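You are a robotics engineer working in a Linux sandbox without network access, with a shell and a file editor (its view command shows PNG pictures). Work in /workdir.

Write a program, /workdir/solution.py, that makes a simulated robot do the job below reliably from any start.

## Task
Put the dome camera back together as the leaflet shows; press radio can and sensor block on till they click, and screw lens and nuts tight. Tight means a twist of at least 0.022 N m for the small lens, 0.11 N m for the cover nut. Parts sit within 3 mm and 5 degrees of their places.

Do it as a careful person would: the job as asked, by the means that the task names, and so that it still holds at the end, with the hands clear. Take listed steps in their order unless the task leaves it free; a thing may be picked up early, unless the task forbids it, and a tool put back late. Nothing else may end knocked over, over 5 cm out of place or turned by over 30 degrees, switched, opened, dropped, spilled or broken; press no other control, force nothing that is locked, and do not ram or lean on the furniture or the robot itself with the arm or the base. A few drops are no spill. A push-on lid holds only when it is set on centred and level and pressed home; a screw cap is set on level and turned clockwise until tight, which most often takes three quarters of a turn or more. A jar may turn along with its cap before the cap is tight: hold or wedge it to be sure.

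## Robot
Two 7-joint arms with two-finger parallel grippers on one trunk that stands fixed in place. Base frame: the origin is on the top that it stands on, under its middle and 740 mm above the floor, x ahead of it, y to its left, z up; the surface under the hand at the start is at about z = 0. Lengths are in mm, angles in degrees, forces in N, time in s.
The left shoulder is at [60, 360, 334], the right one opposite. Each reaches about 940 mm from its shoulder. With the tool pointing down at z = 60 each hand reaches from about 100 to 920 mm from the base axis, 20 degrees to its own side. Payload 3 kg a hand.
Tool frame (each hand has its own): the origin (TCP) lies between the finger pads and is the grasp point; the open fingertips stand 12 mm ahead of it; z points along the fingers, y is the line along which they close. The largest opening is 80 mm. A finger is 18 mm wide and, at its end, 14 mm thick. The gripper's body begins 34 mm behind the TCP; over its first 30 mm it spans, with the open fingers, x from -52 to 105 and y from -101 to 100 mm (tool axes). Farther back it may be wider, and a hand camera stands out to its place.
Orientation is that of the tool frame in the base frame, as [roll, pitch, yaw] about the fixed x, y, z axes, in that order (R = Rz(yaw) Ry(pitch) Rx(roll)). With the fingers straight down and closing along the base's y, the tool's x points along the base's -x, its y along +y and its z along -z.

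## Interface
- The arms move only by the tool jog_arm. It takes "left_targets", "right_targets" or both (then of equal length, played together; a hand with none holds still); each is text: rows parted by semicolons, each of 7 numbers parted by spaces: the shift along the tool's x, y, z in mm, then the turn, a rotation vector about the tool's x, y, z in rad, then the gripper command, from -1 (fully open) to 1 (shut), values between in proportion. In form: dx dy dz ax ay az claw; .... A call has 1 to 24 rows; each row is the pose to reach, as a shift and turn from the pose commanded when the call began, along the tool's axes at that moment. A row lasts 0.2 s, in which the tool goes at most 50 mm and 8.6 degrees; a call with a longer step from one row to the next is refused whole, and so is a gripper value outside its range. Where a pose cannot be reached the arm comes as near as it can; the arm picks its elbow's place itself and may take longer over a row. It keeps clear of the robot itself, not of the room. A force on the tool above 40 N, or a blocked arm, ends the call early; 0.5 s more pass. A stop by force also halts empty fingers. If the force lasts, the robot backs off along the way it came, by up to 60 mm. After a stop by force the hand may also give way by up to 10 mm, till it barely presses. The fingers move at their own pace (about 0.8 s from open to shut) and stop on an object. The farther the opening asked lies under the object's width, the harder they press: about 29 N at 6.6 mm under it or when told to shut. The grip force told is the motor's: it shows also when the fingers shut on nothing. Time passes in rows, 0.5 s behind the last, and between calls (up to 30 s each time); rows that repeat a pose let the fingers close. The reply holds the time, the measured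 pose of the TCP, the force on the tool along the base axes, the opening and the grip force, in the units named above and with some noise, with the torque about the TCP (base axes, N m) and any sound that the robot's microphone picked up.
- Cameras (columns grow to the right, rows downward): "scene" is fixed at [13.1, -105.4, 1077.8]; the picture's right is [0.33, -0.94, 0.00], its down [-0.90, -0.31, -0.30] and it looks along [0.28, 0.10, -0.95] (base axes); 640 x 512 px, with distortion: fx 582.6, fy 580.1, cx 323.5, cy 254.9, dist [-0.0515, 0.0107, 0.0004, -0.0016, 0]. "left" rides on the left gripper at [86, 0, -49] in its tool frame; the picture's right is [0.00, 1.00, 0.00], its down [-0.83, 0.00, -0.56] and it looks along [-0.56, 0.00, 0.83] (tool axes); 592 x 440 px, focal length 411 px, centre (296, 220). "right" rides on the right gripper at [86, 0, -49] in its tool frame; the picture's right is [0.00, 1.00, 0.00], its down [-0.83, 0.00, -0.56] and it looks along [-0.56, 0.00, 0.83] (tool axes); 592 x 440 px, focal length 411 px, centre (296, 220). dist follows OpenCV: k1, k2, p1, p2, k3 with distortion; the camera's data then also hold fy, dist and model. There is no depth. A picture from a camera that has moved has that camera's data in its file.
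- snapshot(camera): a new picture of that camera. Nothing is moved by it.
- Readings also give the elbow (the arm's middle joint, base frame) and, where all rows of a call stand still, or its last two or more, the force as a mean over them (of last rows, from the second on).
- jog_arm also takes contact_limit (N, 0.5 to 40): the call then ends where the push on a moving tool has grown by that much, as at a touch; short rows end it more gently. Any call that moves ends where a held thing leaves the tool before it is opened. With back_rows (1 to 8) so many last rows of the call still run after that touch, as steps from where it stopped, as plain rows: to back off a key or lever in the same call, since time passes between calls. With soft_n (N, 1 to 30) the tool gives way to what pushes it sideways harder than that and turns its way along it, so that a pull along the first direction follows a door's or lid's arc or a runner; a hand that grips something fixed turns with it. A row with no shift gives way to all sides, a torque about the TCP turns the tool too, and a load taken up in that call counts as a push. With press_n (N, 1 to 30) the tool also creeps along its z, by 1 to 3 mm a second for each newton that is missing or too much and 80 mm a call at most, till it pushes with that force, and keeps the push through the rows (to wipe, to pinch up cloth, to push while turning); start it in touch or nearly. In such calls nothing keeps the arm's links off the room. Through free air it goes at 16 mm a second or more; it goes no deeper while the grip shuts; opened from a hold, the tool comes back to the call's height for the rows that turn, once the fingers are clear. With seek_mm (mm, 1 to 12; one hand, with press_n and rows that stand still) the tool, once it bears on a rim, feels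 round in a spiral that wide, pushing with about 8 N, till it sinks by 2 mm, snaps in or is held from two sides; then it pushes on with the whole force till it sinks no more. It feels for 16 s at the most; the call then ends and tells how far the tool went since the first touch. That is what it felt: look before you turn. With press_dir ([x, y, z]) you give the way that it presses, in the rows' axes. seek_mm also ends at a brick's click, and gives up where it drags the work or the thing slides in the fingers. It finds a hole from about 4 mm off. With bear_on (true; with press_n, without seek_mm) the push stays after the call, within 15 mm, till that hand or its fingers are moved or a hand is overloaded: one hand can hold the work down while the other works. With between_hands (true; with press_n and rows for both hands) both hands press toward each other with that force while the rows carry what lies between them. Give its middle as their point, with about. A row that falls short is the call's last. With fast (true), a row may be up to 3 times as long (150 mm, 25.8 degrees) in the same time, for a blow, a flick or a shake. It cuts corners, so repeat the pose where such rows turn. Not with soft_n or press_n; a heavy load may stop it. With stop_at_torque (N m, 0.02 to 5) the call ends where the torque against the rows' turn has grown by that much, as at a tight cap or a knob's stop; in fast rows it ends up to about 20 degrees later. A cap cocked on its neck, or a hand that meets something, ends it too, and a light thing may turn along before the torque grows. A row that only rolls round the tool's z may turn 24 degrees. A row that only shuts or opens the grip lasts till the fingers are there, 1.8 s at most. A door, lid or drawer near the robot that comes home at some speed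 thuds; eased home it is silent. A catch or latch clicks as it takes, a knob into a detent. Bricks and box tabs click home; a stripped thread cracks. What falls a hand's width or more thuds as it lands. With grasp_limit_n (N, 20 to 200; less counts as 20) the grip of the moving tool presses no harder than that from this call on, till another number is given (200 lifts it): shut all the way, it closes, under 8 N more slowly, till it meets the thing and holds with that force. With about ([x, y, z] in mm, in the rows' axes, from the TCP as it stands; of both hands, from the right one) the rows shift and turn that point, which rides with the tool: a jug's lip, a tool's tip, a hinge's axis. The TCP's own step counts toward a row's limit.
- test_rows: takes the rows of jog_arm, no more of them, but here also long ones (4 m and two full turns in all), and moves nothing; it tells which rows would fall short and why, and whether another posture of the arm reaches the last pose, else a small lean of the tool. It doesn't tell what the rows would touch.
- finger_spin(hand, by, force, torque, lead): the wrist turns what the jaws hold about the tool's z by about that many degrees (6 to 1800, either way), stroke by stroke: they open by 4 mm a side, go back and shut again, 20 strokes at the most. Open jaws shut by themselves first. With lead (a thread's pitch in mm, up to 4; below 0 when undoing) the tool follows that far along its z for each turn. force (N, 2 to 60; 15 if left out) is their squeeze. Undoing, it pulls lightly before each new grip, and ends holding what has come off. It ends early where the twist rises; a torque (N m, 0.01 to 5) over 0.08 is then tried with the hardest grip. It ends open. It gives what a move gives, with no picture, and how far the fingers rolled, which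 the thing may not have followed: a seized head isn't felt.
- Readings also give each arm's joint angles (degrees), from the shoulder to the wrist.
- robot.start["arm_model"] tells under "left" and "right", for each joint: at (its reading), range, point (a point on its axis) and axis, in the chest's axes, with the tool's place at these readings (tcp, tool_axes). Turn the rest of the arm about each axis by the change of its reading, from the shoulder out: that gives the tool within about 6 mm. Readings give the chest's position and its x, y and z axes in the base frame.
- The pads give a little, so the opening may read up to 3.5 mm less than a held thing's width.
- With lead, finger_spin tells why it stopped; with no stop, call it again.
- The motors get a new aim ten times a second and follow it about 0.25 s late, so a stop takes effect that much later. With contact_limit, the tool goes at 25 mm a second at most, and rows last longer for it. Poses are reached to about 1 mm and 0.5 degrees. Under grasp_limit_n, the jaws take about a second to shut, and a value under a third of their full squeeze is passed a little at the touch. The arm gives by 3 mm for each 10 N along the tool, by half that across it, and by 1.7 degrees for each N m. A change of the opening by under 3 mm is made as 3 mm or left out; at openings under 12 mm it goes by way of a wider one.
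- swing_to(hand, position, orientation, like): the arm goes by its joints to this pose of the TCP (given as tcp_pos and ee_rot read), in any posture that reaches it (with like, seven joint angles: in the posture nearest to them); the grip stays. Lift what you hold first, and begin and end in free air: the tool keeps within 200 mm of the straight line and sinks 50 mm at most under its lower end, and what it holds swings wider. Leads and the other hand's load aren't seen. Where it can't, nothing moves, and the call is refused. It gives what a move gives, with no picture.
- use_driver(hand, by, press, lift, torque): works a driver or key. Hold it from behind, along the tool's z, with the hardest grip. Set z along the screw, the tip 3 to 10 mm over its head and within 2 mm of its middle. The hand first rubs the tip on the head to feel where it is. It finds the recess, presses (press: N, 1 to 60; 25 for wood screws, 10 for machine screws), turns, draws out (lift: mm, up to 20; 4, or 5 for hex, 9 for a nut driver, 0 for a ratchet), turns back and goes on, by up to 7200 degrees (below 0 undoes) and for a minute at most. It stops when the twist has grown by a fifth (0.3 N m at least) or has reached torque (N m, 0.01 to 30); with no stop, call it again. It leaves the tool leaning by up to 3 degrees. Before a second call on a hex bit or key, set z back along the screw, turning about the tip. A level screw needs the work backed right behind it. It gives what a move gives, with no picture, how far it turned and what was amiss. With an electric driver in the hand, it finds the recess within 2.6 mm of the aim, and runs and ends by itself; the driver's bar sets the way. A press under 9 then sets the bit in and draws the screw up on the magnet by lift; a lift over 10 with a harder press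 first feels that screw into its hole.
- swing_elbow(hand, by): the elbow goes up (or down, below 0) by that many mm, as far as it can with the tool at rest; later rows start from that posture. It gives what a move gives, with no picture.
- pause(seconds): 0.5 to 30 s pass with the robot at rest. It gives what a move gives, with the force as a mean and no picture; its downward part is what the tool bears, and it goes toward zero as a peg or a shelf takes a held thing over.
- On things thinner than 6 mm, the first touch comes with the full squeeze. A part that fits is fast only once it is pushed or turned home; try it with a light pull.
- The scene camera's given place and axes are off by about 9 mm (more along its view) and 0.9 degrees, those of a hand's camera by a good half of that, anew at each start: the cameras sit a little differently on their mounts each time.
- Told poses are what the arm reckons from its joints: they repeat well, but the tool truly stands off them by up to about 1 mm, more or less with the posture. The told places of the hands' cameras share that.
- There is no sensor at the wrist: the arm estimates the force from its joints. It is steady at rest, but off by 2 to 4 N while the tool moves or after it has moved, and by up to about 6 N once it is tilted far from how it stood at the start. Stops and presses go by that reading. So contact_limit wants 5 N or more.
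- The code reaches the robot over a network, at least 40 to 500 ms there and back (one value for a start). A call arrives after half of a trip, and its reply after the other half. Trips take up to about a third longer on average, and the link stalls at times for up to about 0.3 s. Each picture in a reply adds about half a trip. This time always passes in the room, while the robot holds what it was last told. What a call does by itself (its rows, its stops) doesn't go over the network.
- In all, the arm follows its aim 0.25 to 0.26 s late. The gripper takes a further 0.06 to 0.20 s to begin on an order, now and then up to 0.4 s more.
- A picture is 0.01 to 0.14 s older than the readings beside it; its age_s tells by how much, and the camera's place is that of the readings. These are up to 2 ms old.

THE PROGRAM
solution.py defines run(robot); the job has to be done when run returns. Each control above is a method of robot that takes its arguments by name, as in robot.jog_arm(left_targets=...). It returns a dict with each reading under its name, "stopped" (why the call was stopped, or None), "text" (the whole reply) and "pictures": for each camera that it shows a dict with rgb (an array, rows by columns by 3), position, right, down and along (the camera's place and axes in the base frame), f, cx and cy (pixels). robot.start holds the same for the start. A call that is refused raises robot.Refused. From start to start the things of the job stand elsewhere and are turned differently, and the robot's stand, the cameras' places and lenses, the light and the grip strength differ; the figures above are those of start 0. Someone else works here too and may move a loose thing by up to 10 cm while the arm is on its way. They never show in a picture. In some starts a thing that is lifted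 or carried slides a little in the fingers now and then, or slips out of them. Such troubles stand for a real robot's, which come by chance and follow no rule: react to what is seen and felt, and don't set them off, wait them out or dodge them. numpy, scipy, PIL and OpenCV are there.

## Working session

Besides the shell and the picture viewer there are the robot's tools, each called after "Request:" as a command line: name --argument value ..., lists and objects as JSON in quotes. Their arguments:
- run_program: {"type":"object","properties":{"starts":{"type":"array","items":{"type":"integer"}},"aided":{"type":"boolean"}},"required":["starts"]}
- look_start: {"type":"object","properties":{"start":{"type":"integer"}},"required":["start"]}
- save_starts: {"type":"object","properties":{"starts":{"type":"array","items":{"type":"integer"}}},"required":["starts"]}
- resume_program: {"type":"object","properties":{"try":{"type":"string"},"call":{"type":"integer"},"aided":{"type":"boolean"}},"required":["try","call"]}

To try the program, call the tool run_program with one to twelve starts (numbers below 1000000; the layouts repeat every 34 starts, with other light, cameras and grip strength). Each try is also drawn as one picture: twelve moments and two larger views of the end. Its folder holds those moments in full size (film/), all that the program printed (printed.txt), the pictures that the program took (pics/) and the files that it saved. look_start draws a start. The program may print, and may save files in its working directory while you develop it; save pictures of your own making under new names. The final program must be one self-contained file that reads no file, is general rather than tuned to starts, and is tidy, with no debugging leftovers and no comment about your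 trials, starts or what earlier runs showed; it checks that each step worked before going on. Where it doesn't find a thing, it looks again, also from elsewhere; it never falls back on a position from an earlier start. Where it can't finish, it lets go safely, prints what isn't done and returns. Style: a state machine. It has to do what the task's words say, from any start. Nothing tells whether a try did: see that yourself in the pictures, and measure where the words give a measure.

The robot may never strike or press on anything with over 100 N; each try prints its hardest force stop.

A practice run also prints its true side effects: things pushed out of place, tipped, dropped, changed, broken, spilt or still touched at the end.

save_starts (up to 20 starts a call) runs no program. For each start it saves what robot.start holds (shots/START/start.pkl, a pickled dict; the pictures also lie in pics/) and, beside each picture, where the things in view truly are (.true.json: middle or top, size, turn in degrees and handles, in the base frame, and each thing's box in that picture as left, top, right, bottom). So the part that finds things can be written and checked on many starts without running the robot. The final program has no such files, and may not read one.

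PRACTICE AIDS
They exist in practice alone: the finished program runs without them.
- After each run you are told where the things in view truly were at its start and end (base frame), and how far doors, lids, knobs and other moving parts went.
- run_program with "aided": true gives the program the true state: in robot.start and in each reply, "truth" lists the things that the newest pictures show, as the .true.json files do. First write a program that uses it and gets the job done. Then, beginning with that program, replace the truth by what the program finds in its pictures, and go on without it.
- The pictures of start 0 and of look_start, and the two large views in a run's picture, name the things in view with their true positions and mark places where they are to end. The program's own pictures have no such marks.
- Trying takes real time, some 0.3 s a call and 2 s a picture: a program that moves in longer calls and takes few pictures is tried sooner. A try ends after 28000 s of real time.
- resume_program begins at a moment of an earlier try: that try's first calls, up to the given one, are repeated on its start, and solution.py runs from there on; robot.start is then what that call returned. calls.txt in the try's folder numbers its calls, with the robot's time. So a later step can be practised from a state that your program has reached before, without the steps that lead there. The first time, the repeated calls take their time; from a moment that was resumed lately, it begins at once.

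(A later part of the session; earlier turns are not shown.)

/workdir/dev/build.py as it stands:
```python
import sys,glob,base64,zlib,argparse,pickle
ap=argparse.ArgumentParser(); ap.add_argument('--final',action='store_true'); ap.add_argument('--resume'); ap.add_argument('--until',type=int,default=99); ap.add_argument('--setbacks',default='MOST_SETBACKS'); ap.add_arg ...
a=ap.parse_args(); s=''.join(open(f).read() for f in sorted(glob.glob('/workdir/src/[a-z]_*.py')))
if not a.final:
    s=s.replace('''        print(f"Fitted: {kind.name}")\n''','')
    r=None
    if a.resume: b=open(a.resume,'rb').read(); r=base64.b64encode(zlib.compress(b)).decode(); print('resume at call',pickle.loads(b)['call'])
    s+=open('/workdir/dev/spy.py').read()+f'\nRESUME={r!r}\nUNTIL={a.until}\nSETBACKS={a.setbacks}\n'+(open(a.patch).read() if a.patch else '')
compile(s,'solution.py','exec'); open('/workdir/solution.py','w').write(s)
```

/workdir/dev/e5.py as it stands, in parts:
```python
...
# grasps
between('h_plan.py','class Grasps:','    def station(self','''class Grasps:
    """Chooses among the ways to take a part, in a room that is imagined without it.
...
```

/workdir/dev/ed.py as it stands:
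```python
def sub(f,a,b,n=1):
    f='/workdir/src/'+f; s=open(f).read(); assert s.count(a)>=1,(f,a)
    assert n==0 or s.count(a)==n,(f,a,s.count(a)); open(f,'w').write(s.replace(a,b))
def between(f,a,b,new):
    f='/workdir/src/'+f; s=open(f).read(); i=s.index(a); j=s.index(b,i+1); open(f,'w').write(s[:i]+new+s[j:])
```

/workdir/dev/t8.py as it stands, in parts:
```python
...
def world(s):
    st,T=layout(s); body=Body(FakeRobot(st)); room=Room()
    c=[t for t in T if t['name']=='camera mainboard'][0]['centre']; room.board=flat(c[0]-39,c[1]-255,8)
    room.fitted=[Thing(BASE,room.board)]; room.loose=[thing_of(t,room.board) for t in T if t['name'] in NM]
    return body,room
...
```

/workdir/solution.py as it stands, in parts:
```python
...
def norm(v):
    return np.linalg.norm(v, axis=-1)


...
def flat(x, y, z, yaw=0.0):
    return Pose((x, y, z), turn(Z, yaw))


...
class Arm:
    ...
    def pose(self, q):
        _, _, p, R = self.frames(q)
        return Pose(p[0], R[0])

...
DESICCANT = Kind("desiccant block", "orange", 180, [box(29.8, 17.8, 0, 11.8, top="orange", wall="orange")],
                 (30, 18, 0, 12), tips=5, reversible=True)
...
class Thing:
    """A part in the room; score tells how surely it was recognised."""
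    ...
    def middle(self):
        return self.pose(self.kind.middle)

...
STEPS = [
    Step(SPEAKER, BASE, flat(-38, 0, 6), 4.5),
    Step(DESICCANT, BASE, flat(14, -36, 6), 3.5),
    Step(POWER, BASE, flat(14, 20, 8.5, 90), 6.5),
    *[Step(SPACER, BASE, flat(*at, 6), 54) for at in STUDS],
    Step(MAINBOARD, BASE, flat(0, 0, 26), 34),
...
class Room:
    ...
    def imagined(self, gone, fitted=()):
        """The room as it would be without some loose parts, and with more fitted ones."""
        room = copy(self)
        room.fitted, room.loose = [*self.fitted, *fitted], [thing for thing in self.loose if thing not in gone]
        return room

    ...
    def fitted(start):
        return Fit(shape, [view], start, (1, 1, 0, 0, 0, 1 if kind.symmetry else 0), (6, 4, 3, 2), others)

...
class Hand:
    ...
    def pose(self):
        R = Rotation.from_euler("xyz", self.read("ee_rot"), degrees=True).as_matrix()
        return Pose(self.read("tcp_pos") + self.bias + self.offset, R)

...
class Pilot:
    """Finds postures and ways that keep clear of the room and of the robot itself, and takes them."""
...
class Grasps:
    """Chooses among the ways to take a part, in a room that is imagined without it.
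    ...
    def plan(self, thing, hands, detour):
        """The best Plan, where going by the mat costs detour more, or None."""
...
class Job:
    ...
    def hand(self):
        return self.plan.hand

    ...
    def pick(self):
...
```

```bash
cd /workdir/dev; cat > t59.py <<'EOF'
from t8 import *
body,room=world(18); P=Pilot(body,room)
th0=[t for t in room.loose if t.kind is DESICCANT][0]
print(th0.pose.p,th0.pose.yaw,[(t.kind.name,t.middle.round()) for t in room.loose if norm(t.middle-th0.middle)<150])
goal=room.fitted[0].pose*STEPS[1].place
for xy,yaw in (((166.49,325.28),83.1),((166,324),th0.pose.yaw),((166,324),83),((166,324),0),((166,324),45),((164,324),83),((162,324),83),((166,360),83),((166,360),0)):
    t0=time.time(); th=Thing(DESICCANT,flat(*xy,0,yaw))
    p=Grasps(P,room.imagined([th0]),goal,[]).plan(th,body.hands,180)
    print(xy,yaw,p and (p.hand.name,round(p.cost),round(p.width),round(p.pick.cost),p.pick.pose.p.round(),p.pick.pose.R[:,2],p.pick.pose.R[:,1],p.setting),round(time.time()-t0),flush=True)
EOF
timeout 500 python3 t59.py; diff <(sed -n '/^class Grasps/,/^def find_base/p' ../runs/032_start52/solution.py) <(sed -n '/^class Grasps/,/^def find_base/p' ../solution.py)
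```

```text
[166. 324.   0.] -96.99999999999999 [('power board', array([159., 231.,   6.])), ('desiccant block', array([166., 324.,   6.])), ('brass spacer', array([250., 261.,  18.]))]
(166.49, 325.28) 83.1 None 4
(166, 324) -96.99999999999999 None 4
(166, 324) 83 None 4
(166, 324) 0 ('right', 559, 18, 368, array([184., 324.,  16.]), array([-0.5 , -0.  , -0.87]), array([ 0., -1.,  0.]), -30.0) 2
(166, 324) 45 ('right', 1049, 34, 383, array([179., 324.,  20.]), array([-0.56,  0.  , -0.83]), array([-0., -1.,  0.]), -34) 4
(164, 324) 83 None 4
(162, 324) 83 None 4
(166, 360) 83 None 4
(166, 360) 0 None 4
77,78c77,78
<         for yaw, pitch in product(range(0, 360, 15), (0, -24, -32, 36, 51) if not kind.stepped else ()):
<             R = pointing_down(yaw, pitch)
---
>         for yaw, pitch, roll in product(range(0, 360, 15), (0, -24, -34, 36, 51) if not kind.stepped else (), (0, 12, -12)):
>             R = pointing_down(yaw) @ turn(X, roll) @ turn(Y, pitch)
80c80,81
<             found += [(ROUGH + span + 0.8 * abs(pitch), R, span, pitch, pitch)] if span < FULL_GAP - PICK_PLAY else []
---
>             if span < FULL_GAP - PICK_PLAY:
>                 found.append((ROUGH + span + 0.8 * abs(pitch) + abs(roll), R, span, pitch, pitch))
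```

```bash
cd /workdir/dev; cat > /tmp/e.py <<'EOF'
from ed import *
sub('h_plan.py','(0, -24, -34, 36, 51)','(0, -24, -31, -34, 36, 51)')
EOF
PYTHONPATH=. python3 /tmp/e.py; timeout 500 python3 t59.py; sed -n 1,116p ../src/b_arm.py
```

```text
[166. 324.   0.] -96.99999999999999 [('power board', array([159., 231.,   6.])), ('desiccant block', array([166., 324.,   6.])), ('brass spacer', array([250., 261.,  18.]))]
(166.49, 325.28) 83.1 ('right', 1032, 32, 354, array([183., 325.,  17.]), array([-0.52,  0.  , -0.86]), array([-0., -1.,  0.]), -31) 5
(166, 324) -96.99999999999999 ('right', 1035, 32, 358, array([183., 324.,  17.]), array([-0.52,  0.  , -0.86]), array([-0., -1.,  0.]), -31) 5
(166, 324) 83 ('right', 1035, 32, 358, array([183., 324.,  17.]), array([-0.52,  0.  , -0.86]), array([-0., -1.,  0.]), -31) 5
(166, 324) 0 ('right', 559, 18, 368, array([184., 324.,  16.]), array([-0.5 , -0.  , -0.87]), array([ 0., -1.,  0.]), -30.0) 2
(166, 324) 45 ('right', 1021, 34, 358, array([183., 324.,  17.]), array([-0.52,  0.  , -0.86]), array([-0., -1.,  0.]), -31) 5
(164, 324) 83 None 5
(162, 324) 83 None 4
(166, 360) 83 None 4
(166, 360) 0 ('right', 1013, 18, 366, array([185., 360.,  18.]), array([-0.52,  0.  , -0.86]), array([-0., -1.,  0.]), -31) 4


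# ---------------------------------------------------------------- arm model

UPPER_ARM, FOREARM, ELBOW_STEP, WRIST_STEP, HAND_LENGTH = 316.0, 384.0, 82.5, 88.0, 207.0
FINGERTIP = 12.0

# Balls (x, y, z, radius) that cover the gripper's body and the wrist, in tool axes.
HAND_BALLS = np.vstack([
    np.c_[grid([-9, 9], np.linspace(-89, 89, 12), [-47]), np.full(24, 13.5)],
    np.c_[grid([0], np.linspace(-78, 78, 7), [-76]), np.full(7, 26.0)],
    np.c_[grid([-42], [-10, 10], [-52, -72]), np.full(4, 12.2)],
    np.c_[grid([0], [-68, 68], [-130]), np.full(2, 30.0)],
    [[91, 0, -70, 18.5], [84, 0, -56, 8], [70, 0, -76, 14], [50, 0, -88, 14],
     [0, 0, -138, 47], [0, 0, -192, 48], [0, 0, -242, 48]]])


def finger_balls(gap):
    """Balls that cover both fingers at this opening, in tool axes."""
    rows = [(4, 8.5, 3.6), (10, 8.5, 3.6), (4, 2, 4), (11, 2, 4), (5, -6, 5), (13, -6, 5),
            (6, -16, 6), (16, -16, 6), (7, -27, 7), (19, -27, 7)]
    return np.array([(x * (9.5 - r), side * (gap / 2 + y), z, r)
                     for y, z, r in rows for x in (-1, 0, 1) for side in (-1, 1)])


def signed_angle(axis, a, b):
    return np.degrees(np.arctan2(dot(np.cross(a, b), axis), dot(a, b)))


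class Arm:
    """Forward and closed-form inverse kinematics of one arm, and the balls that cover it."""

    def __init__(self, model, chest):
        self.at = np.array(model["at"], float)
        self.range = np.array(model["range"], float)
        self.points = chest(model["point"])
        self.axes = unit(np.array(model["axis"]) @ chest.R.T)
        self.tool = chest * Pose(model["tcp"], Rotation.from_matrix(np.array(model["tool_axes"]).T).as_matrix())
        self.shoulder = self.points[0]
        self.side = float(np.sign(self.axes[0, 2]))
        self.zero = self.at - self._angles(list(self.axes), self.tool.R[:, 0])

    @staticmethod
    def _angles(axes, tool_x):
        chain = [X, *axes, tool_x]
        return np.stack([signed_angle(chain[i + 1], chain[i], chain[i + 2]) for i in range(7)], -1)

    def frames(self, q):
        """Joint points, joint axes, TCP and tool axes for each row of joint angles."""
        change = np.radians(np.atleast_2d(q) - self.at)
        R, t = np.tile(np.eye(3), (len(change), 1, 1)), np.zeros((len(change), 3))
        points, axes = [], []
        for i in range(7):
            points.append(R @ self.points[i] + t)
            axes.append(R @ self.axes[i])
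            R = R @ Rotation.from_rotvec(change[:, i, None] * self.axes[i]).as_matrix()
            t = points[-1] - R @ self.points[i]
        return np.stack(points, 1), np.stack(axes, 1), R @ self.tool.p + t, R @ self.tool.R

    def pose(self, q):
        _, _, p, R = self.frames(q)
        return Pose(p[0], R[0])

    def postures(self, pose, margin=4.0):
        """Joint angles that reach the pose, spread over the arm's redundancy."""
        along = pose.R[:, 2]
        hub = pose.p - HAND_LENGTH * along
        first = unit(np.cross(along, np.cross(hub - self.shoulder, along)))
        swivel = np.radians(np.r_[0.01, 3:360:6.0])[:, None]
        out = np.cos(swivel) * first + np.sin(swivel) * np.cross(along, first)
        out = np.vstack([out, out])
        branch = np.repeat([1.0, -1.0], len(swivel))
        reach = hub - WRIST_STEP * out - self.shoulder
        span, w, wrist_axis = norm(reach), unit(reach), np.cross(out, along)
        a, b = math.hypot(UPPER_ARM, ELBOW_STEP), math.hypot(FOREARM, ELBOW_STEP)
        with np.errstate(invalid="ignore", divide="ignore"):
            alpha = np.arccos((a * a + span ** 2 - b * b) / (2 * a * span)) + math.atan(ELBOW_STEP / UPPER_ARM)
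            beta = np.arccos((b * b + span ** 2 - a * a) / (2 * b * span)) + math.atan(ELBOW_STEP / FOREARM)
            lean = dot(w, wrist_axis)
            e1 = unit(wrist_axis - lean[:, None] * w)
            c = -lean / np.tan(beta) / np.sqrt(1 - lean ** 2)
            m = c[:, None] * e1 + (branch * np.sqrt(1 - c * c))[:, None] * np.cross(w, e1)
        upper = np.cos(alpha)[:, None] * w - np.sin(alpha)[:, None] * m
        fore = np.cos(beta)[:, None] * w + np.sin(beta)[:, None] * m
        found = []
        for flip in (1, -1):
            axes = [self.side * Z, flip * unit(np.cross(Z, upper)), self.side * upper, np.cross(w, m),
                    self.side * fore, wrist_axis, self.side * along]
            middle = self.range.mean(1)
            found.append(middle + wrap(self._angles(axes, pose.R[:, 0]) + self.zero - middle))
        q = np.vstack(found)
        q = q[np.isfinite(q).all(1)]
        return q[self.slack(q) >= margin]

    def slack(self, q):
        """Degrees left to the nearest joint stop."""
        return np.minimum(q - self.range[:, 0], self.range[:, 1] - q).min(-1)

    def balls(self, q, carried=HAND_BALLS):
        """Centres and radii of balls over the trunk end, the forearm and what rides on the tool."""
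        P, W, tcp, R = self.frames(q)
        shoulder, elbow, wrist = P[:, 0], P[:, 3], P[:, 4]
        upper, fore, aside = self.side * W[:, 2], self.side * W[:, 4], self.side * W[:, 5]
        bar = unit(np.cross(fore, np.cross(aside, fore)))
        links = [(shoulder - drop * Z, 60) for drop in (300, 265, 235, 205, 170, 125, 70)]
        links += [(shoulder + s * W[:, 1], 58) for s in (-62, 0, 62)]
        links += [(shoulder + s * upper, 58) for s in (70, 130, 190, 250)]
        links += [(elbow + s * W[:, 3], 55) for s in (-56, 0, 56)]
        links += [(wrist - s * fore + t * bar, r) for s, t, r in
                  ((300, 0, 57), (235, 0, 56), (180, 45, 44), (130, 75, 36), (75, 85, 34), (0, 75, 50), (0, 0, 52))]
        centres = np.concatenate([np.stack([c for c, _ in links], 1),
                                  tcp[:, None] + carried[:, :3] @ R.transpose(0, 2, 1)], 1)
        return centres, np.r_[[r for _, r in links], carried[:, 3]]


TRUNK_END, FOREARM_END = slice(0, 12), slice(19, None)
```

```bash
cd /workdir/dev; python3 build.py; rm -rf ../src_old8; cp -r ../src ../src_old8; cat spy.py | head -120
```

```text
# ======== development only
import pickle, time, traceback, base64, zlib
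np.set_printoptions(precision=2, suppress=True, linewidth=200)
_LOG = open('log.txt', 'w'); _N = {'call': 0, 'pic': 0, 'state': '', 't0': time.time()}
def log(*a): print(*a, file=_LOG, flush=True)
def _ps(P): return '%s y%.1f t%.1f' % (P.p.round(2), P.yaw, P.tilt)
_call = Body.call
def call(self, control, **kw):
    try: r = _call(self, control, **kw)
    except Setback as e:
        log('  !!', control, str(e)[:300]); raise
    _N['call'] += 1; L = self.reading
    h = kw.get('hand') or ('left' if 'left_targets' in kw else 'right' if 'right_targets' in kw else _N.get('h', 'left')); _N['h'] = h
    opt = {k: v for k, v in kw.items() if k not in ('hand', 'position', 'like', 'orientation', 'left_targets', 'right_targets')}
    extra = {k: v for k, v in L.items() if v and not k.startswith(('left_', 'right_', 'chest', 'text', 'pictures', 'truth', 'clock', 'left joints', 'right joints', 'stops so', 'hardest'))}
    H = self.hands[h == 'right']
    log('  #%d %.1f %s %s %s p%s r%s F%s T%s g%s/%s %s' % (_N['call'], L['clock'], control[:5], h[0], opt or '', H.pose.p.round(1), L[h + '_ee_rot'], L[h + '_wrist_force'], L[h + '_torque'], L[h + '_finger_gap'], L[h + '_gripper_force'], extra or ''))
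    if control == 'finger_spin' or 'seek_mm' in kw: log('     TEXT', ' | '.join(l for l in L['text'].split('\n') if not l.startswith(('left_', 'right_', 'chest', 'clock')))[:600])
    return r
Body.call = call
def picture(self, camera):
    r = self.robot.snapshot(camera=camera); _N['call'] += 1; _N['truth'] = r.get('truth'); _N['picture'] = r['pictures'][camera]
    return r['pictures'][camera]
Body.picture = picture
_look = Hand.look
def look(self):
    v = _look(self); _N['pic'] += 1; J = _N['job']
    def th(t): return t and (t.kind.name, t.pose.p, t.pose.R, t.score)
    pickle.dump(dict(pic=_N['picture'], tool=(v.tool.p, v.tool.R), mount=(self.mount.p, self.mount.R), cast=self.cast, gap=self.gap, hand=self.name, state=_N['state'], truth=_N['truth'],
                     held=th(self.held), thing=th(J.thing), fitted=[th(t) for t in J.room.fitted], loose=[th(t) for t in J.room.loose], board=J.room.board.p, step=len(STEPS) - len(J.steps)), open('v%03d.pkl' % _N['pic'], 'wb'))
    log('  PIC v%03d' % _N['pic']); return v
Hand.look = look
def _wrap(owner, name, show):
    f = getattr(owner, name) if not isinstance(owner, dict) else owner[name]
    def g(*a, **k):
        r = f(*a, **k); show(r, *a, **k); return r
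    g.__name__ = name
    setattr(owner, name, g) if not isinstance(owner, dict) else owner.__setitem__(name, g)
_wrap(globals(), 'calibrated', lambda r, *a: log('  cal', r[0].p, np.degrees(rotvec(r[0].R @ GIVEN_MOUNT.R.T)), _ps(r[1]), round(r[2], 2)))
_wrap(globals(), 'find_base', lambda r, *a: log('  base', r[0], r[1] and r[1].p))
_wrap(globals(), 'identify', lambda r, k, v, *a: log('  identify', k.name, len(v), _ps(r.pose), round(r.score, 2)))
_wrap(Job, 'recognised', lambda r, s, t, *a: log('  recognised', r, t.kind.name, _ps(t.pose), round(t.score, 2)))
_wrap(Job, 'scan', lambda r, s, *a, **k: log('  loose', [(t.kind.name.split()[0][:3] + t.kind.name.split()[-1][:3], *t.middle[:2].round().astype(int).tolist(), round(t.pose.tilt), round(t.score, 2)) for t in s.room.loose]))
_wrap(Grasps, 'plan', lambda r, *a: log('  plan', r and (r.hand.name, r.direct, round(r.cost), round(r.width, 1), round(r.pick.cost), r.pick.pose.p, r.pick.pose.R[:, 2], round(r.put.cost), r.put.pose.p, r.put.pose.R[:, 2])))
_wrap(globals(), 'sighting', lambda f, kind, view, pose, o: log('   sight', kind.name, 'd', (f.pose.p - pose.p)[:2], round(wrap(f.pose.yaw - pose.yaw), 1), 'sup %.2f n%d' % (f.support, f.count), 'at', _ps(f.pose)))
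_sh = Job.sight_held
def sight_held(self, view, hand):
    before = hand.held.pose; _N['fits'] = []; r = _sh(self, view, hand); f = max(_N['fits'], key=lambda f: f.support)
    log('   held', r, 'd', hand.held.pose.p - before.p, 'sup %.2f n%d' % (f.support, f.count)); return r
Job.sight_held = sight_held
_fit = Fit.__init__
def fit(self, *a, **k):
    _fit(self, *a, **k); _N['fits'] = _N.get('fits', [])[-20:] + [self]
Fit.__init__ = fit
_wrap(globals(), 'found_over', lambda r, place, step, *a: log('   found', _ps(place.inv() * r.pose), round(r.score, 2), [(t['centre'], t['yaw'], t['tilt'], t.get('foot_top_z')) for t in (_N['truth'] or []) if (step.kind.name.split()[-1] in t['name'] or t['name'] == 'dome base') and norm(np.array(t['centre'][:2]) - place.p[:2]) < 70]))
_wrap(Job, 'sink', lambda r, s: log('   sink', r, 'height %.1f' % s.height(), 'miss', (s.hand.pose.p - s.seat().p)[:2]))
_wrap(Job, 'bare', lambda r, s, *a: log('   bare', r))
_wrap(Pilot, 'route', lambda r, s, h, g: len(r) > 1 and log('   via', r[0].round(), 'from', h.q.round(), 'to', g.round()))
def _pack(J):
    def th(t): return t and (t.kind.name, t.pose.p, t.pose.R, t.score)
    return dict(n=len(J.steps), board=J.room.board.p, fitted=[th(t) for t in J.room.fitted], loose=[th(t) for t in J.room.loose],
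                hands=[(h.mount.p, h.mount.R, h.cast, h.offset, h.bias, h.opening) for h in J.body.hands], model=_N['model'], call=_N['call'])
def _unpack(J, d):
    K = {k.name: k for k in (BASE, *[s.kind for s in STEPS])}
    def th(t): return Thing(K[t[0]], Pose(t[1], Rotation.from_matrix(t[2]).as_matrix()), t[3])
    J.steps = J.steps[len(J.steps) - d['n']:]; J.room.board = Pose(d['board']); J.room.fitted = [th(t) for t in d['fitted']]; J.room.loose = [th(t) for t in d['loose']]; J.uncalibrated = []
    for h, (p, R, h.cast, h.offset, h.bias, h.opening) in zip(J.body.hands, d['hands']): h.mount = Pose(p, R); h.biases = [h.bias] * 5
    _N['call'] = d['call']
def run(robot):
    d = RESUME and pickle.loads(zlib.decompress(base64.b64decode(RESUME)))
    if d: robot.start['arm_model'] = d['model']
    _N['model'] = robot.start['arm_model']; J = _N['job'] = Job(robot)
    if d: _unpack(J, d)
    state = J.choose if d else J.wake; first = True
    if 'patch' in globals(): patch(J)
    while state:
        name = _N['state'] = state.__name__; log('%s [%s] real %.0f' % (name.upper(), J.steps[0].kind.name if J.steps else '', time.time() - _N['t0']))
        if name == 'choose':
            if not any(h.held for h in J.body.hands): pickle.dump(_pack(J), open('state%02d.pkl' % (len(STEPS) - len(J.steps)), 'wb')) if first or _N.get('n') != len(J.steps) else None
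            first = False; _N['n'] = len(J.steps)
            if len(STEPS) - len(J.steps) >= UNTIL: break
        try: state = state()
        except Setback as e:
            print('Setback in', name, J.steps[0].kind.name if J.steps else '', ':', str(e)[:110]); log('  SETBACK', e); J.attempt.setbacks += 1
            state = J.recover
        except Exception:
            print(traceback.format_exc()[-700:]); log(traceback.format_exc()); break
        if J.steps and J.attempt.setbacks >= SETBACKS or J.attempt.setbacks > MOST_SETBACKS + 6: break
    print('done %d, calls %d, pics %d, clock %.0f, real %.0f' % (len(STEPS) - len(J.steps), _N['call'], _N['pic'], J.body.reading['clock'], time.time() - _N['t0']))
```

Request:
run_program --starts '[87,86,46,48,49,50,54,55]' --aided true

```text
start 87: the program ran to its end; ended at 2679 s after 1338 calls; force stops 0; side effects: none; picture: runs/035_start87/film.png
truly, at the start (base frame, mm): power board middle [177.0, 191.0, 12.0], turned -7.0 degrees; desiccant block middle [173.0, -94.0, 6.0], turned -28.0 degrees; small loudspeaker middle [382.0, 58.0, 14.0], turned -31.0 degrees; brass spacer middle [250.0, 176.0, 18.0], turned 6.0 degrees; brass spacer middle [170.0, -19.0, 6.0], turned -86.0 degrees; brass spacer middle [250.0, 294.0, 18.0], turned 36.0 degrees; camera mainboard middle [339.0, 200.0, 20.0], turned -90.0 degrees; infrared ring middle [245.0, -190.0, 18.0], turned -90.0 degrees; lens hood middle [310.0, -190.0, 13.0], turned -90.0 degrees; black liner middle [459.0, -203.0, 20.0], turned 97.0 degrees; clear bubble middle [467.0, -85.0, 27.0], turned -73.0 degrees; dome cover middle [436.0, -415.0, 30.0], turned -166.0 degrees; radio can middle [337.0, 93.0, 14.0], turned 140.0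 degrees; sensor block middle [492.0, 64.0, 19.0], turned -49.0 degrees; small lens middle [440.0, 288.0, 17.0], turned 102.0 degrees; cover nut middle [191.0, -147.0, 15.0], turned 52.0 degrees
truly, at the end (base frame, mm): camera mainboard middle [310.0, -55.0, 39.0], turned -90.0 degrees; infrared ring middle [301.0, -54.0, 56.0], turned -59.0 degrees; lens hood middle [301.0, -54.0, 63.0], turned -89.0 degrees; black liner middle [302.0, -55.0, 47.0], turned 123.0 degrees; clear bubble middle [301.0, -55.0, 70.0], turned -72.0 degrees; dome cover middle [301.0, -54.0, 44.0], turned -90.0 degrees; small lens middle [301.0, -55.0, 62.0], turned 103.0 degrees; cover nut middle [362.0, -54.0, 63.0], turned 24.0 degrees; cover nut middle [266.0, -4.0, 63.0], turned 6.0 degrees; cover nut middle [155.0, -344.0, 10.0], turned -139.0 degrees; dome base middle [301.0, -54.0, 38.0], turned -90.0 degrees; green kit board middle [355.0, -55.0, 10.0], turned -90.0 degrees
Setback in pick cover nut : the fingers met something beside the cover nut
Setback in pick cover nut : the left hand was stopped: out of reach
Setback in pick cover nut : the fingers did not close on the cover nut
Setback in unblock cover nut : no grasp fits the cover nut
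Setback in unblock cover nut : no grasp fits the cover nut
Setback in unblock cover nut : no grasp fits the cover nut
Setback in search cover nut : the cover nut is not in sight
Setback in unblock cover nut : no grasp fits the cover nut
Setback in unblock cover nut : no grasp fits the cover nut
Setback in unblock cover nut : no grasp fits the cover nut
done 17, calls 1335, pics 237, clock 2678, real 4965

start 86: the program ran to its end; ended at 1452 s after 826 calls; force stops 0; side effects: none; picture: runs/035_start86/film.png
truly, at the start (base frame, mm): power board middle [159.0, 231.0, 7.0], turned 0.0 degrees; desiccant block middle [167.0, 324.0, 6.0], turned 173.0 degrees; small loudspeaker middle [444.0, 111.0, 14.0], turned 108.0 degrees; brass spacer middle [158.0, -116.0, 10.0], turned 149.0 degrees; brass spacer middle [235.0, 103.0, 18.0], turned 145.0 degrees; brass spacer middle [250.0, 261.0, 18.0], turned -6.0 degrees; camera mainboard middle [339.0, 250.0, 20.0], turned -90.0 degrees; infrared ring middle [245.0, -140.0, 18.0], turned -90.0 degrees; lens hood middle [317.0, -186.0, 13.0], turned 117.0 degrees; black liner middle [385.0, -150.0, 20.0], turned -90.0 degrees; clear bubble middle [469.0, -180.0, 27.0], turned -41.0 degrees; dome cover middle [389.0, -373.0, 30.0], turned -105.0 degrees; radio can middle [401.0, 79.0, 14.0], turned 156.0 degrees; sensor block middle [431.0, -34.0, 19.0], turned -150.0 degrees; small lens middle [444.0, 284.0, 17.0], turned -18.0 degrees; cover nut middle [222.0, -253.0, 15.0], turned -87.0 degrees
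truly, at the end (base frame, mm): camera mainboard middle [310.0, -4.0, 39.0], turned -91.0 degrees; infrared ring middle [301.0, -4.0, 56.0], turned -59.0 degrees; lens hood middle [301.0, -4.0, 63.0], turned 148.0 degrees; black liner middle [301.0, -3.0, 47.0], turned -58.0 degrees; clear bubble middle [301.0, -3.0, 70.0], turned 19.0 degrees; dome cover middle [301.0, -4.0, 44.0], turned -90.0 degrees; small lens middle [301.0, -4.0, 62.0], turned -18.0 degrees; cover nut middle [362.0, -4.0, 63.0], turned -110.0 degrees; cover nut middle [266.0, 47.0, 63.0], turned 26.0 degrees; cover nut middle [265.0, -53.0, 63.0], turned -174.0 degrees
done 18, calls 826, pics 112, clock 1452, real 4068

start 46: the program ran to its end; ended at 1592 s after 820 calls; force stops 0; side effects: none; picture: runs/035_start46/film.png
truly, at the start (base frame, mm): power board middle [105.0, -112.0, 7.0], turned -167.0 degrees; desiccant block middle [153.0, 219.0, 14.0], turned 71.0 degrees; small loudspeaker middle [435.0, 157.0, 14.0], turned -146.0 degrees; brass spacer middle [121.0, -34.0, 10.0], turned 17.0 degrees; brass spacer middle [149.0, 169.0, 18.0], turned 174.0 degrees; brass spacer middle [210.0, 266.0, 18.0], turned -74.0 degrees; camera mainboard middle [289.0, 250.0, 20.0], turned -90.0 degrees; infrared ring middle [195.0, -140.0, 18.0], turned -90.0 degrees; lens hood middle [267.0, -163.0, 13.0], turned -176.0 degrees; black liner middle [335.0, -150.0, 20.0], turned -90.0 degrees; clear bubble middle [376.0, -66.0, 27.0], turned 102.0 degrees; dome cover middle [411.0, -352.0, 30.0], turned 59.0 degrees; radio can middle [355.0, -6.0, 14.0], turned 94.0 degrees; sensor block middle [440.0, 63.0, 19.0], turned 12.0 degrees; small lens middle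 [418.0, 270.0, 17.0], turned -161.0 degrees; cover nut middle [181.0, -185.0, 15.0], turned 160.0 degrees
truly, at the end (base frame, mm): camera mainboard middle [259.0, -5.0, 39.0], turned -91.0 degrees; infrared ring middle [250.0, -5.0, 56.0], turned -60.0 degrees; lens hood middle [250.0, -5.0, 63.0], turned -148.0 degrees; black liner middle [250.0, -5.0, 47.0], turned -78.0 degrees; clear bubble middle [250.0, -5.0, 70.0], turned 136.0 degrees; dome cover middle [250.0, -4.0, 44.0], turned -91.0 degrees; small lens middle [250.0, -5.0, 62.0], turned -159.0 degrees; cover nut middle [216.0, 46.0, 63.0], turned 128.0 degrees; cover nut middle [311.0, -5.0, 63.0], turned 36.0 degrees; cover nut middle [215.0, -54.0, 63.0], turned -69.0 degrees
done 18, calls 820, pics 118, clock 1592, real 4114

start 48: the program ran to its end; ended at 1370 s after 758 calls; force stops 0; side effects: none; picture: runs/035_start48/film.png
truly, at the start (base frame, mm): power board middle [141.0, 165.0, 7.0], turned -124.0 degrees; desiccant block middle [110.0, 87.0, 6.0], turned -42.0 degrees; small loudspeaker middle [415.0, -89.0, 14.0], turned 138.0 degrees; brass spacer middle [174.0, -203.0, 10.0], turned 10.0 degrees; brass spacer middle [173.0, -34.0, 10.0], turned -79.0 degrees; brass spacer middle [206.0, 250.0, 18.0], turned 118.0 degrees; camera mainboard middle [339.0, 150.0, 20.0], turned -90.0 degrees; infrared ring middle [245.0, -240.0, 18.0], turned -90.0 degrees; lens hood middle [317.0, 7.0, 13.0], turned -5.0 degrees; black liner middle [385.0, -250.0, 20.0], turned -90.0 degrees; clear bubble middle [475.0, -178.0, 27.0], turned 96.0 degrees; dome cover middle [439.0, -446.0, 30.0], turned 138.0 degrees; radio can middle [499.0, 82.0, 14.0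], turned -86.0 degrees; sensor block middle [466.0, -22.0, 19.0], turned -158.0 degrees; small lens middle [487.0, 171.0, 17.0], turned 109.0 degrees; cover nut middle [284.0, -318.0, 15.0], turned 164.0 degrees
truly, at the end (base frame, mm): camera mainboard middle [309.0, -105.0, 39.0], turned -90.0 degrees; infrared ring middle [300.0, -105.0, 56.0], turned -58.0 degrees; lens hood middle [300.0, -105.0, 63.0], turned -1.0 degrees; black liner middle [300.0, -105.0, 47.0], turned -98.0 degrees; clear bubble middle [300.0, -104.0, 70.0], turned 62.0 degrees; dome cover middle [300.0, -104.0, 44.0], turned -90.0 degrees; small lens middle [300.0, -105.0, 62.0], turned 37.0 degrees; cover nut middle [265.0, -154.0, 63.0], turned 110.0 degrees; cover nut middle [361.0, -105.0, 63.0], turned 108.0 degrees; cover nut middle [265.0, -54.0, 63.0], turned 38.0 degrees
done 18, calls 758, pics 104, clock 1370, real 3565

start 49: the program ran to its end; ended at 1482 s after 815 calls; force stops 0; side effects: none; picture: runs/035_start49/film.png
truly, at the start (base frame, mm): power board middle [169.0, 125.0, 11.0], turned 48.0 degrees; desiccant block middle [191.0, 210.0, 14.0], turned -151.0 degrees; small loudspeaker middle [466.0, 33.0, 14.0], turned -42.0 degrees; brass spacer middle [258.0, 81.0, 18.0], turned 5.0 degrees; brass spacer middle [181.0, 288.0, 10.0], turned 98.0 degrees; brass spacer middle [301.0, 303.0, 18.0], turned -165.0 degrees; camera mainboard middle [339.0, 200.0, 20.0], turned -90.0 degrees; infrared ring middle [245.0, -190.0, 18.0], turned -90.0 degrees; lens hood middle [310.0, -190.0, 13.0], turned -90.0 degrees; black liner middle [460.0, -41.0, 20.0], turned -137.0 degrees; clear bubble middle [399.0, -250.0, 27.0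], turned -117.0 degrees; dome cover middle [426.0, -417.0, 30.0], turned -159.0 degrees; radio can middle [453.0, -126.0, 14.0], turned -119.0 degrees; sensor block middle [439.0, 88.0, 19.0], turned -73.0 degrees; small lens middle [363.0, 291.0, 17.0], turned 114.0 degrees; cover nut middle [228.0, -293.0, 15.0], turned 90.0 degrees
truly, at the end (base frame, mm): infrared ring middle [300.0, -55.0, 56.0], turned -59.0 degrees; lens hood middle [301.0, -55.0, 63.0], turned -54.0 degrees; black liner middle [300.0, -55.0, 47.0], turned -157.0 degrees; clear bubble middle [301.0, -55.0, 70.0], turned -162.0 degrees; dome cover middle [301.0, -55.0, 44.0], turned -90.0 degrees; small lens middle [300.0, -55.0, 62.0], turned 34.0 degrees; cover nut middle [265.0, -5.0, 63.0], turned 92.0 degrees; cover nut middle [361.0, -55.0, 63.0], turned 80.0 degrees; cover nut middle [266.0, -105.0, 63.0], turned -82.0 degrees
Setback in pick power board : the right hand was stopped: stopped in row 3 (right hand): the held thing left the tool; the commanded pose is
Setback in approach brass spacer : the right hand was stopped: out of reach
done 18, calls 812, pics 113, clock 1482, real 3759

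start 50: the program ran to its end; ended at 1763 s after 895 calls; force stops 0; side effects: none; picture: runs/035_start50/film.png
truly, at the start (base frame, mm): power board middle [158.0, -244.0, 7.0], turned -65.0 degrees; desiccant block middle [162.0, 201.0, 6.0], turned 113.0 degrees; small loudspeaker middle [467.0, -38.0, 14.0], turned -179.0 degrees; camera mainboard middle [339.0, 200.0, 20.0], turned -90.0 degrees; infrared ring middle [245.0, -190.0, 18.0], turned -90.0 degrees; lens hood middle [310.0, -190.0, 13.0], turned -90.0 degrees; black liner middle [473.0, 33.0, 20.0], turned 98.0 degrees; clear bubble middle [424.0, -208.0, 27.0], turned -77.0 degrees; dome cover middle [435.0, -426.0, 30.0], turned 4.0 degrees; radio can middle [489.0, -97.0, 14.0], turned -168.0 degrees; sensor block middle [357.0, 75.0, 19.0], turned -15.0 degrees; small lens middle [460.0, 288.0, 17.0], turned 104.0 degrees; cover nut middle [295.0, -307.0, 15.0], turned -50.0 degrees; cover nut middle [180.0, -142.0, 9.0], turned -31.0 degrees; cover nut middle [212.0, -326.0, 15.0], turned -112.0 degrees; dome camera leaflet middle [625.0, -55.0, 133.0], turned -90.0 degrees
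truly, at the end (base frame, mm): camera mainboard middle [309.0, -55.0, 39.0], turned -90.0 degrees; infrared ring middle [300.0, -55.0, 56.0], turned -59.0 degrees; lens hood middle [300.0, -55.0, 63.0], turned -89.0 degrees; black liner middle [300.0, -55.0, 47.0], turned 97.0 degrees; clear bubble middle [300.0, -55.0, 70.0], turned -102.0 degrees; dome cover middle [300.0, -54.0, 44.0], turned -90.0 degrees; small lens middle [300.0, -55.0, 62.0], turned 107.0 degrees; cover nut middle [265.0, -104.0, 63.0], turned -99.0 degrees; cover nut middle [265.0, -4.0, 63.0], turned -67.0 degrees; cover nut middle [361.0, -54.0, 63.0], turned -52.0 degrees
Setback in align cover nut : the cover nut does not sit in the fingers as it should
Setback in align cover nut : the cover nut does not sit in the fingers as it should
done 18, calls 895, pics 121, clock 1762, real 4332

start 54: the program ran to its end; ended at 1546 s after 822 calls; force stops 0; side effects: none; picture: runs/035_start54/film.png
truly, at the start (base frame, mm): power board middle [177.0, -69.0, 12.0], turned 130.0 degrees; desiccant block middle [136.0, 146.0, 6.0], turned 151.0 degrees; small loudspeaker middle [440.0, 42.0, 14.0], turned -2.0 degrees; brass spacer middle [54.0, 173.0, 10.0], turned -160.0 degrees; brass spacer middle [109.0, 198.0, 10.0], turned -152.0 degrees; brass spacer middle [327.0, 280.0, 18.0], turned -134.0 degrees; camera mainboard middle [339.0, 200.0, 20.0], turned -90.0 degrees; infrared ring middle [245.0, -190.0, 18.0], turned -90.0 degrees; lens hood middle [310.0, -190.0, 13.0], turned -90.0 degrees; black liner middle [415.0, -208.0, 20.0], turned 163.0 degrees; clear bubble middle [435.0, -33.0, 27.0], turned 16.0 degrees; dome cover middle [372.0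, -374.0, 30.0], turned 1.0 degrees; radio can middle [497.0, -49.0, 14.0], turned -160.0 degrees; sensor block middle [490.0, 41.0, 19.0], turned -70.0 degrees; small lens middle [433.0, 240.0, 17.0], turned 92.0 degrees; cover nut middle [162.0, -231.0, 7.0], turned -125.0 degrees
truly, at the end (base frame, mm): camera mainboard middle [309.0, -56.0, 39.0], turned -90.0 degrees; infrared ring middle [300.0, -56.0, 56.0], turned -59.0 degrees; lens hood middle [300.0, -56.0, 63.0], turned -90.0 degrees; black liner middle [300.0, -56.0, 47.0], turned 179.0 degrees; clear bubble middle [300.0, -57.0, 70.0], turned 31.0 degrees; dome cover middle [300.0, -56.0, 44.0], turned -90.0 degrees; small lens middle [300.0, -56.0, 62.0], turned 13.0 degrees; cover nut middle [265.0, -106.0, 63.0], turned -143.0 degrees; cover nut middle [361.0, -56.0, 63.0], turned 61.0 degrees; cover nut middle [264.0, -6.0, 63.0], turned -137.0 degrees
done 18, calls 822, pics 111, clock 1546, real 3963

start 55: the program ran to its end; ended at 1587 s after 863 calls; force stops 0; side effects: none; picture: runs/035_start55/film.png
truly, at the start (base frame, mm): power board middle [181.0, 276.0, 13.0], turned 128.0 degrees; desiccant block middle [17.0, 225.0, 6.0], turned 24.0 degrees; small loudspeaker middle [479.0, 100.0, 14.0], turned -7.0 degrees; brass spacer middle [193.0, 198.0, 18.0], turned -140.0 degrees; brass spacer middle [200.0, 88.0, 18.0], turned -108.0 degrees; brass spacer middle [295.0, 392.0, 18.0], turned -175.0 degrees; camera mainboard middle [339.0, 300.0, 20.0], turned -90.0 degrees; infrared ring middle [245.0, -90.0, 18.0], turned -90.0 degrees; lens hood middle [318.0, -126.0, 13.0], turned 93.0 degrees; black liner middle [387.0, -121.0, 20.0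], turned -62.0 degrees; clear bubble middle [470.0, -100.0, 27.0], turned -90.0 degrees; dome cover middle [444.0, -320.0, 30.0], turned 32.0 degrees; radio can middle [354.0, 198.0, 14.0], turned -4.0 degrees; sensor block middle [469.0, 154.0, 19.0], turned -144.0 degrees; small lens middle [459.0, 382.0, 17.0], turned 119.0 degrees; cover nut middle [180.0, -114.0, 9.0], turned 106.0 degrees
truly, at the end (base frame, mm): infrared ring middle [300.0, 46.0, 56.0], turned -59.0 degrees; lens hood middle [301.0, 46.0, 63.0], turned 126.0 degrees; black liner middle [301.0, 47.0, 47.0], turned -52.0 degrees; clear bubble middle [301.0, 47.0, 70.0], turned -44.0 degrees; dome cover middle [302.0, 47.0, 44.0], turned -90.0 degrees; small lens middle [301.0, 46.0, 62.0], turned 122.0 degrees; cover nut middle [266.0, 96.0, 63.0], turned 45.0 degrees; cover nut middle [362.0, 47.0, 63.0], turned 138.0 degrees; cover nut middle [266.0, -3.0, 63.0], turned -57.0 degrees
done 18, calls 862, pics 113, clock 1587, real 3955
```

```bash
cd /workdir; L=runs/035_start87/log.txt; n=$(grep -n "^CHOOSE \[cover nut" $L | sed -n 3p | cut -d: -f1); tail -n +$n $L | grep -v "via \|PIC \|  loose" | sed 's/ r\[[^]]*\]//; s/ T\[[^]]*\]//' | cut -c1-250 | head -130
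```

```text
CHOOSE [cover nut] real 3371
INSPECT [cover nut] real 3371
  #821 1498.0 swing l  p[277.8 206.8 838.8] F[0.0, 0.5, -0.3] g79.9/0.0 
  #822 1501.3 swing r  p[220.9 276.7 111.3] F[1.6, -0.2, -1.7] g80.0/0.1 
  #823 1502.5 pause r {'seconds': 0.5} p[221.  276.6 111.4] F[1.5, 0.0, -1.8] g80.0/0.0 
  identify cover nut 1 [189.54 282.94  17.79] y83.5 t81.2 0.65
  #825 1506.1 jog_a r  p[220.9 276.2 116. ] F[1.4, 0.7, -2.4] g80.0/0.1 
  #826 1508.5 swing r  p[248.8 287.5 166.4] F[-0.4, 0.6, -0.4] g80.0/0.0 
  #827 1510.6 swing r  p[218.8 258.2 110.1] F[-0.6, 1.9, 1.3] g80.0/0.2 
  #828 1511.7 pause r {'seconds': 0.5} p[218.5 257.9 109.7] F[-1.1, 1.2, 1.1] g80.0/0.1 
  identify cover nut 2 [191.86 280.32   7.24] y107.0 t85.6 0.33
  recognised False cover nut [191.86 280.32   7.24] y107.0 t85.6 0.33
SEARCH [cover nut] real 3402
  #830 1516.0 jog_a r  p[218.7 257.7 115.2] F[-0.6, 2.1, 1.5] g80.0/0.1 
  #831 1519.0 swing r  p[ 276.7 -209.1  839.1] F[-0.6, 1.2, 1.6] g80.0/0.1 
  #832 1522.8 swing l  p[233.6 254.2 249.5] F[-0.3, 1.6, 3.5] g79.9/0.1 
  #833 1523.9 pause l {'seconds': 0.5} p[233.6 254.2 249.5] F[-0.4, 1.4, 3.7] g79.9/0.1 
CHOOSE [cover nut] real 3417
INSPECT [cover nut] real 3417
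  #835 1529.3 swing l  p[277.8 207.5 840.1] F[-0.2, -1.6, -1.9] g79.9/0.1 
  #836 1532.5 swing r  p[229.7 298.  108.8] F[0.4, 1.3, 0.4] g80.0/0.1 
  #837 1533.7 pause r {'seconds': 0.5} p[229.9 298.  109. ] F[0.4, 1.4, 0.6] g80.0/0.0 
  identify cover nut 1 [218.65 300.85  12.97] y-0.1 t48.5 0.4
  #839 1537.3 jog_a r  p[229.7 298.  114.8] F[-0.1, 1.1, 0.5] g80.0/0.1 
  #840 1539.0 swing r  p[227.8 271.7 109. ] F[-0.6, 1.2, -2.0] g80.0/0.1 
  #841 1540.2 pause r {'seconds': 0.5} p[228.2 271.4 108.8] F[-0.9, 1.3, -2.0] g80.0/0.0 
  identify cover nut 2 [206.33 302.77  17.8 ] y78.3 t90.0 0.18
  recognised False cover nut [206.33 302.77  17.8 ] y78.3 t90.0 0.18
SEARCH [cover nut] real 3442
  #843 1544.2 jog_a r  p[228.1 271.1 114.8] F[-0.9, 1.8, -1.1] g80.0/0.0 
  #844 1547.5 swing r  p[244.3 315.2 248.9] F[-0.1, -0.2, -0.5] g80.0/0.0 
  #845 1548.7 pause r {'seconds': 0.5} p[244.5 315.2 248.9] F[-0.1, -0.2, -0.6] g80.0/0.1 
CHOOSE [cover nut] real 3453
INSPECT [cover nut] real 3453
  #847 1552.9 swing r  p[221.8 296.9 111.5] F[0.1, 1.1, -0.5] g80.0/0.0 
  #848 1554.1 pause r {'seconds': 0.5} p[221.8 297.  111.7] F[0.1, 1.0, -0.6] g80.0/0.0 
  identify cover nut 1 [190.16 283.47  17.05] y73.4 t83.9 0.62
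  #850 1557.8 jog_a r  p[221.7 296.9 115.4] F[0.2, 0.2, -1.1] g80.0/0.1 
  #851 1559.6 swing r  p[280.1 302.8 161.1] F[-0.1, 1.8, -0.4] g80.0/0.1 
  #852 1561.7 swing r  p[214.6 255.2 109.2] F[0.7, 0.1, 0.0] g80.0/0.0 
  #853 1562.8 pause r {'seconds': 0.5} p[214.9 255.2 109. ] F[0.5, 0.3, -0.2] g80.0/0.0 
  identify cover nut 2 [192.18 284.26   2.46] y90.1 t85.4 0.38
  recognised False cover nut [192.18 284.26   2.46] y90.1 t85.4 0.38
SEARCH [cover nut] real 3474
  #855 1567.0 jog_a r  p[214.9 254.9 114.5] F[0.5, 1.0, 0.5] g80.0/0.0 
  #856 1569.9 swing r  p[ 276.7 -209.4  840.3] F[-1.5, 0.2, 1.9] g80.0/0.1 
  #857 1572.7 swing l  p[314.2 373.1 248.8] F[1.9, 2.5, 4.4] g79.9/0.1 
  #858 1573.9 pause l {'seconds': 0.5} p[314.5 373.3 249.2] F[1.7, 1.8, 4.4] g79.9/0.1 
CHOOSE [cover nut] real 3487
INSPECT [cover nut] real 3487
  #860 1579.5 swing l  p[277.5 207.2 839.8] F[-0.2, 0.4, -0.2] g79.9/0.1 
  #861 1583.3 swing r  p[235.9 328.2 108.6] F[1.0, 0.9, -0.3] g80.0/0.2 
  #862 1584.5 pause r {'seconds': 0.5} p[236.1 328.2 108.8] F[0.9, 0.8, -0.2] g80.0/0.1 
  identify cover nut 1 [213.09 329.71  17.8 ] y82.3 t90.0 0.38
  #864 1588.2 jog_a r  p[236.2 328.3 115. ] F[1.7, 0.3, 0.0] g80.0/0.0 
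  #865 1589.5 swing r  p[237.6 328.7 131.7] F[-0.5, 1.3, 1.2] g80.0/0.0 
  #866 1590.9 swing r  p[247.7 310.6 108.8] F[0.7, 1.5, 1.6] g80.0/0.1 
  #867 1592.1 pause r {'seconds': 0.5} p[247.5 310.6 108.7] F[0.5, 1.4, 1.5] g80.0/0.0 
  identify cover nut 2 [198.92 331.07   4.01] y79.0 t85.4 0.36
  recognised False cover nut [198.92 331.07   4.01] y79.0 t85.4 0.36
SEARCH [cover nut] real 3512
  #869 1596.5 jog_a r  p[247.4 310.  114.9] F[0.8, 1.2, 0.4] g80.0/0.0 
  #870 1598.9 swing r  p[235.7 281.8 219.6] F[1.7, 0.0, -0.8] g80.0/0.1 
  #871 1601.3 swing r  p[184.8 234.1 248.9] F[0.1, 3.3, 0.3] g80.0/0.0 
  #872 1602.5 pause r {'seconds': 0.5} p[184.8 234.2 248.8] F[0.0, 3.3, 0.3] g80.0/0.1 
CHOOSE [cover nut] real 3525
INSPECT [cover nut] real 3525
  #874 1606.4 swing r  p[330.  169.7 111.7] F[0.0, 2.3, -0.9] g80.0/0.1 
  #875 1607.5 pause r {'seconds': 0.5} p[329.9 169.7 111.6] F[0.1, 2.0, -0.2] g80.0/0.1 
  identify cover nut 1 [310.24 182.85  17.82] y7.3 t89.0 0.35
  #877 1611.1 jog_a r  p[330.  170.7 115.5] F[-0.7, 2.2, -1.0] g80.0/0.0 
  #878 1612.5 swing r  p[327.9 177.  141.4] F[0.2, 0.0, 0.5] g80.0/0.0 
  #879 1613.7 swing r  p[305.1 164.9 114.5] F[0.4, 0.4, 0.9] g80.0/0.0 
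  #880 1614.9 pause r {'seconds': 0.5} p[305.2 164.6 114.3] F[0.3, 0.3, 0.7] g80.0/0.1 
  identify cover nut 2 [320.88 178.44   8.33] y-82.3 t53.6 0.24
  recognised False cover nut [320.88 178.44   8.33] y-82.3 t53.6 0.24
SEARCH [cover nut] real 3545
  #882 1621.2 swing r  p[ 277.6 -209.1  839.7] F[-0.2, 0.4, 0.0] g80.0/0.0 
  #883 1623.8 swing l  p[314.2 153.3 248.9] F[0.4, 2.3, 5.2] g79.9/0.1 
  #884 1625.0 pause l {'seconds': 0.5} p[314.2 153.1 249. ] F[0.1, 2.3, 5.3] g79.9/0.0 
CHOOSE [cover nut] real 3560
INSPECT [cover nut] real 3560
  #886 1629.4 swing l  p[366.9 161.4 112.1] F[-0.1, -0.7, 2.3] g79.9/0.0 
  #887 1630.6 pause l {'seconds': 0.5} p[366.9 161.5 112.2] F[0.4, 0.3, 2.3] g79.9/0.1 
  identify cover nut 1 [345.68 160.17  17.8 ] y178.9 t90.0 0.29
  recognised False cover nut [345.68 160.17  17.8 ] y178.9 t90.0 0.29
SEARCH [cover nut] real 3569
  #889 1634.5 jog_a l  p[367.3 161.4 116.2] F[0.1, -0.5, 5.4] g79.9/0.0 
  #890 1636.0 swing l  p[394.3 273.5 252.4] F[-0.1, 2.2, 3.1] g79.9/0.1 
  #891 1637.2 pause l {'seconds': 0.5} p[394.5 273.2 252.3] F[0.0, 2.2, 3.3] g79.9/0.1 
CHOOSE [cover nut] real 3579
INSPECT [cover nut] real 3579
  #893 1642.9 swing l  p[277.2 208.  840.3] F[-0.8, -0.5, -1.7] g79.9/0.1 
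  #894 1647.6 swing r  p[513.3 136.1 110.1] F[1.1, -1.0, 1.4] g80.0/0.1 
  #895 1648.8 pause r {'seconds': 0.5} p[513.3 136.1 110.2] F[1.1, -0.9, 1.3] g80.0/0.1 
  identify cover nut 1 [539.1  139.1    9.52] y-175.3 t90.0 0.42
  identify cover nut 1 [539.16 139.07   9.69] y-137.7 t90.0 0.43
  recognised False cover nut [539.16 139.07   9.69] y-137.7 t90.0 0.43
SEARCH [cover nut] real 3598
  #897 1655.7 jog_a r  p[513.3 135.8 115.8] F[0.8, -0.4, 1.4] g80.0/0.0 
  #898 1660.2 swing r  p[ 277.1 -209.1  839.2] F[1.8, 1.5, 2.9] g80.0/0.1 
  #899 1663.2 swing l  p[ 73.4 116.7 249.3] F[0.7, -2.0, 3.5] g79.9/0.1 
  #900 1664.4 pause l {'seconds': 0.5} p[ 73.6 116.5 249.5] F[0.9, -2.0, 3.2] g79.9/0.0 
CHOOSE [cover nut] real 3616
INSPECT [cover nut] real 3616
  #902 1669.1 swing l  p[261.3  52.7 111.8] F[0.3, -0.5, 3.9] g79.9/0.0 
  #903 1670.2 pause l {'seconds': 0.5} p[261.3  52.8 111.7] F[0.3, -0.5, 3.9] g79.9/0.0 
  identify cover nut 1 [244.64  76.03  13.15] y-98.0 t48.9 0.53
  #905 1674.2 jog_a l  p[261.3  52.6 116.3] F[0.7, -0.9, 2.2] g79.9/0.0 
  #906 1675.6 swing l  p[242.5  71.7 115.4] F[-0.8, -1.2, 1.2] g79.9/0.0 
  #907 1676.8 pause l {'seconds': 0.5} p[242.4  71.6 115.3] F[-0.8, -1.1, 1.3] g79.9/0.1 
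  identify cover nut 2 [245.33  76.27  11.18] y-118.5 t50.0 0.43
  recognised False cover nut [245.33  76.27  11.18] y-118.5 t50.0 0.43
SEARCH [cover nut] real 3636
  #909 1682.9 swing l  p[454.9 373.3 252.4] F[0.9, -0.8, 3.5] g79.9/0.1 
  #910 1684.0 pause l {'seconds': 0.5} p[454.9 373.3 252.4] F[0.8, -0.8, 3.4] g79.9/0.1 
CHOOSE [cover nut] real 3647
INSPECT [cover nut] real 3647
  #912 1689.6 swing l  p[276.6 208.1 839.7] F[-0.4, 0.4, -1.6] g79.9/0.1 
  #913 1693.5 swing r  p[333.8 192.  112.2] F[0.7, 1.4, -1.2] g80.0/0.2 
  #914 1694.7 pause r {'seconds': 0.5} p[333.8 192.1 112.1] F[0.7, 1.3, -1.1] g80.0/0.0 
  identify cover nut 1 [315.84 163.93  12.77] y-81.3 t43.1 0.31
  recognised False cover nut [315.84 163.93  12.77] y-81.3 t43.1 0.31
SEARCH [cover nut] real 3663
  #916 1698.7 jog_a r  p[333.9 192.2 115.4] F[0.3, 1.5, -1.2] g80.0/0.1 
  #917 1700.5 swing r  p[131.2  75.6 249.1] F[-0.7, 1.3, 0.7] g80.0/0.1 
  #918 1701.7 pause r {'seconds': 0.5} p[131.5  75.8 248.8] F[-0.6, 1.5, 0.5] g80.0/0.0 
CHOOSE [cover nut] real 3674
INSPECT [cover nut] real 3674
  #920 1707.6 swing r  p[ 278.  -208.4  838.6] F[-0.9, 0.8, 1.8] g80.0/0.0 
```

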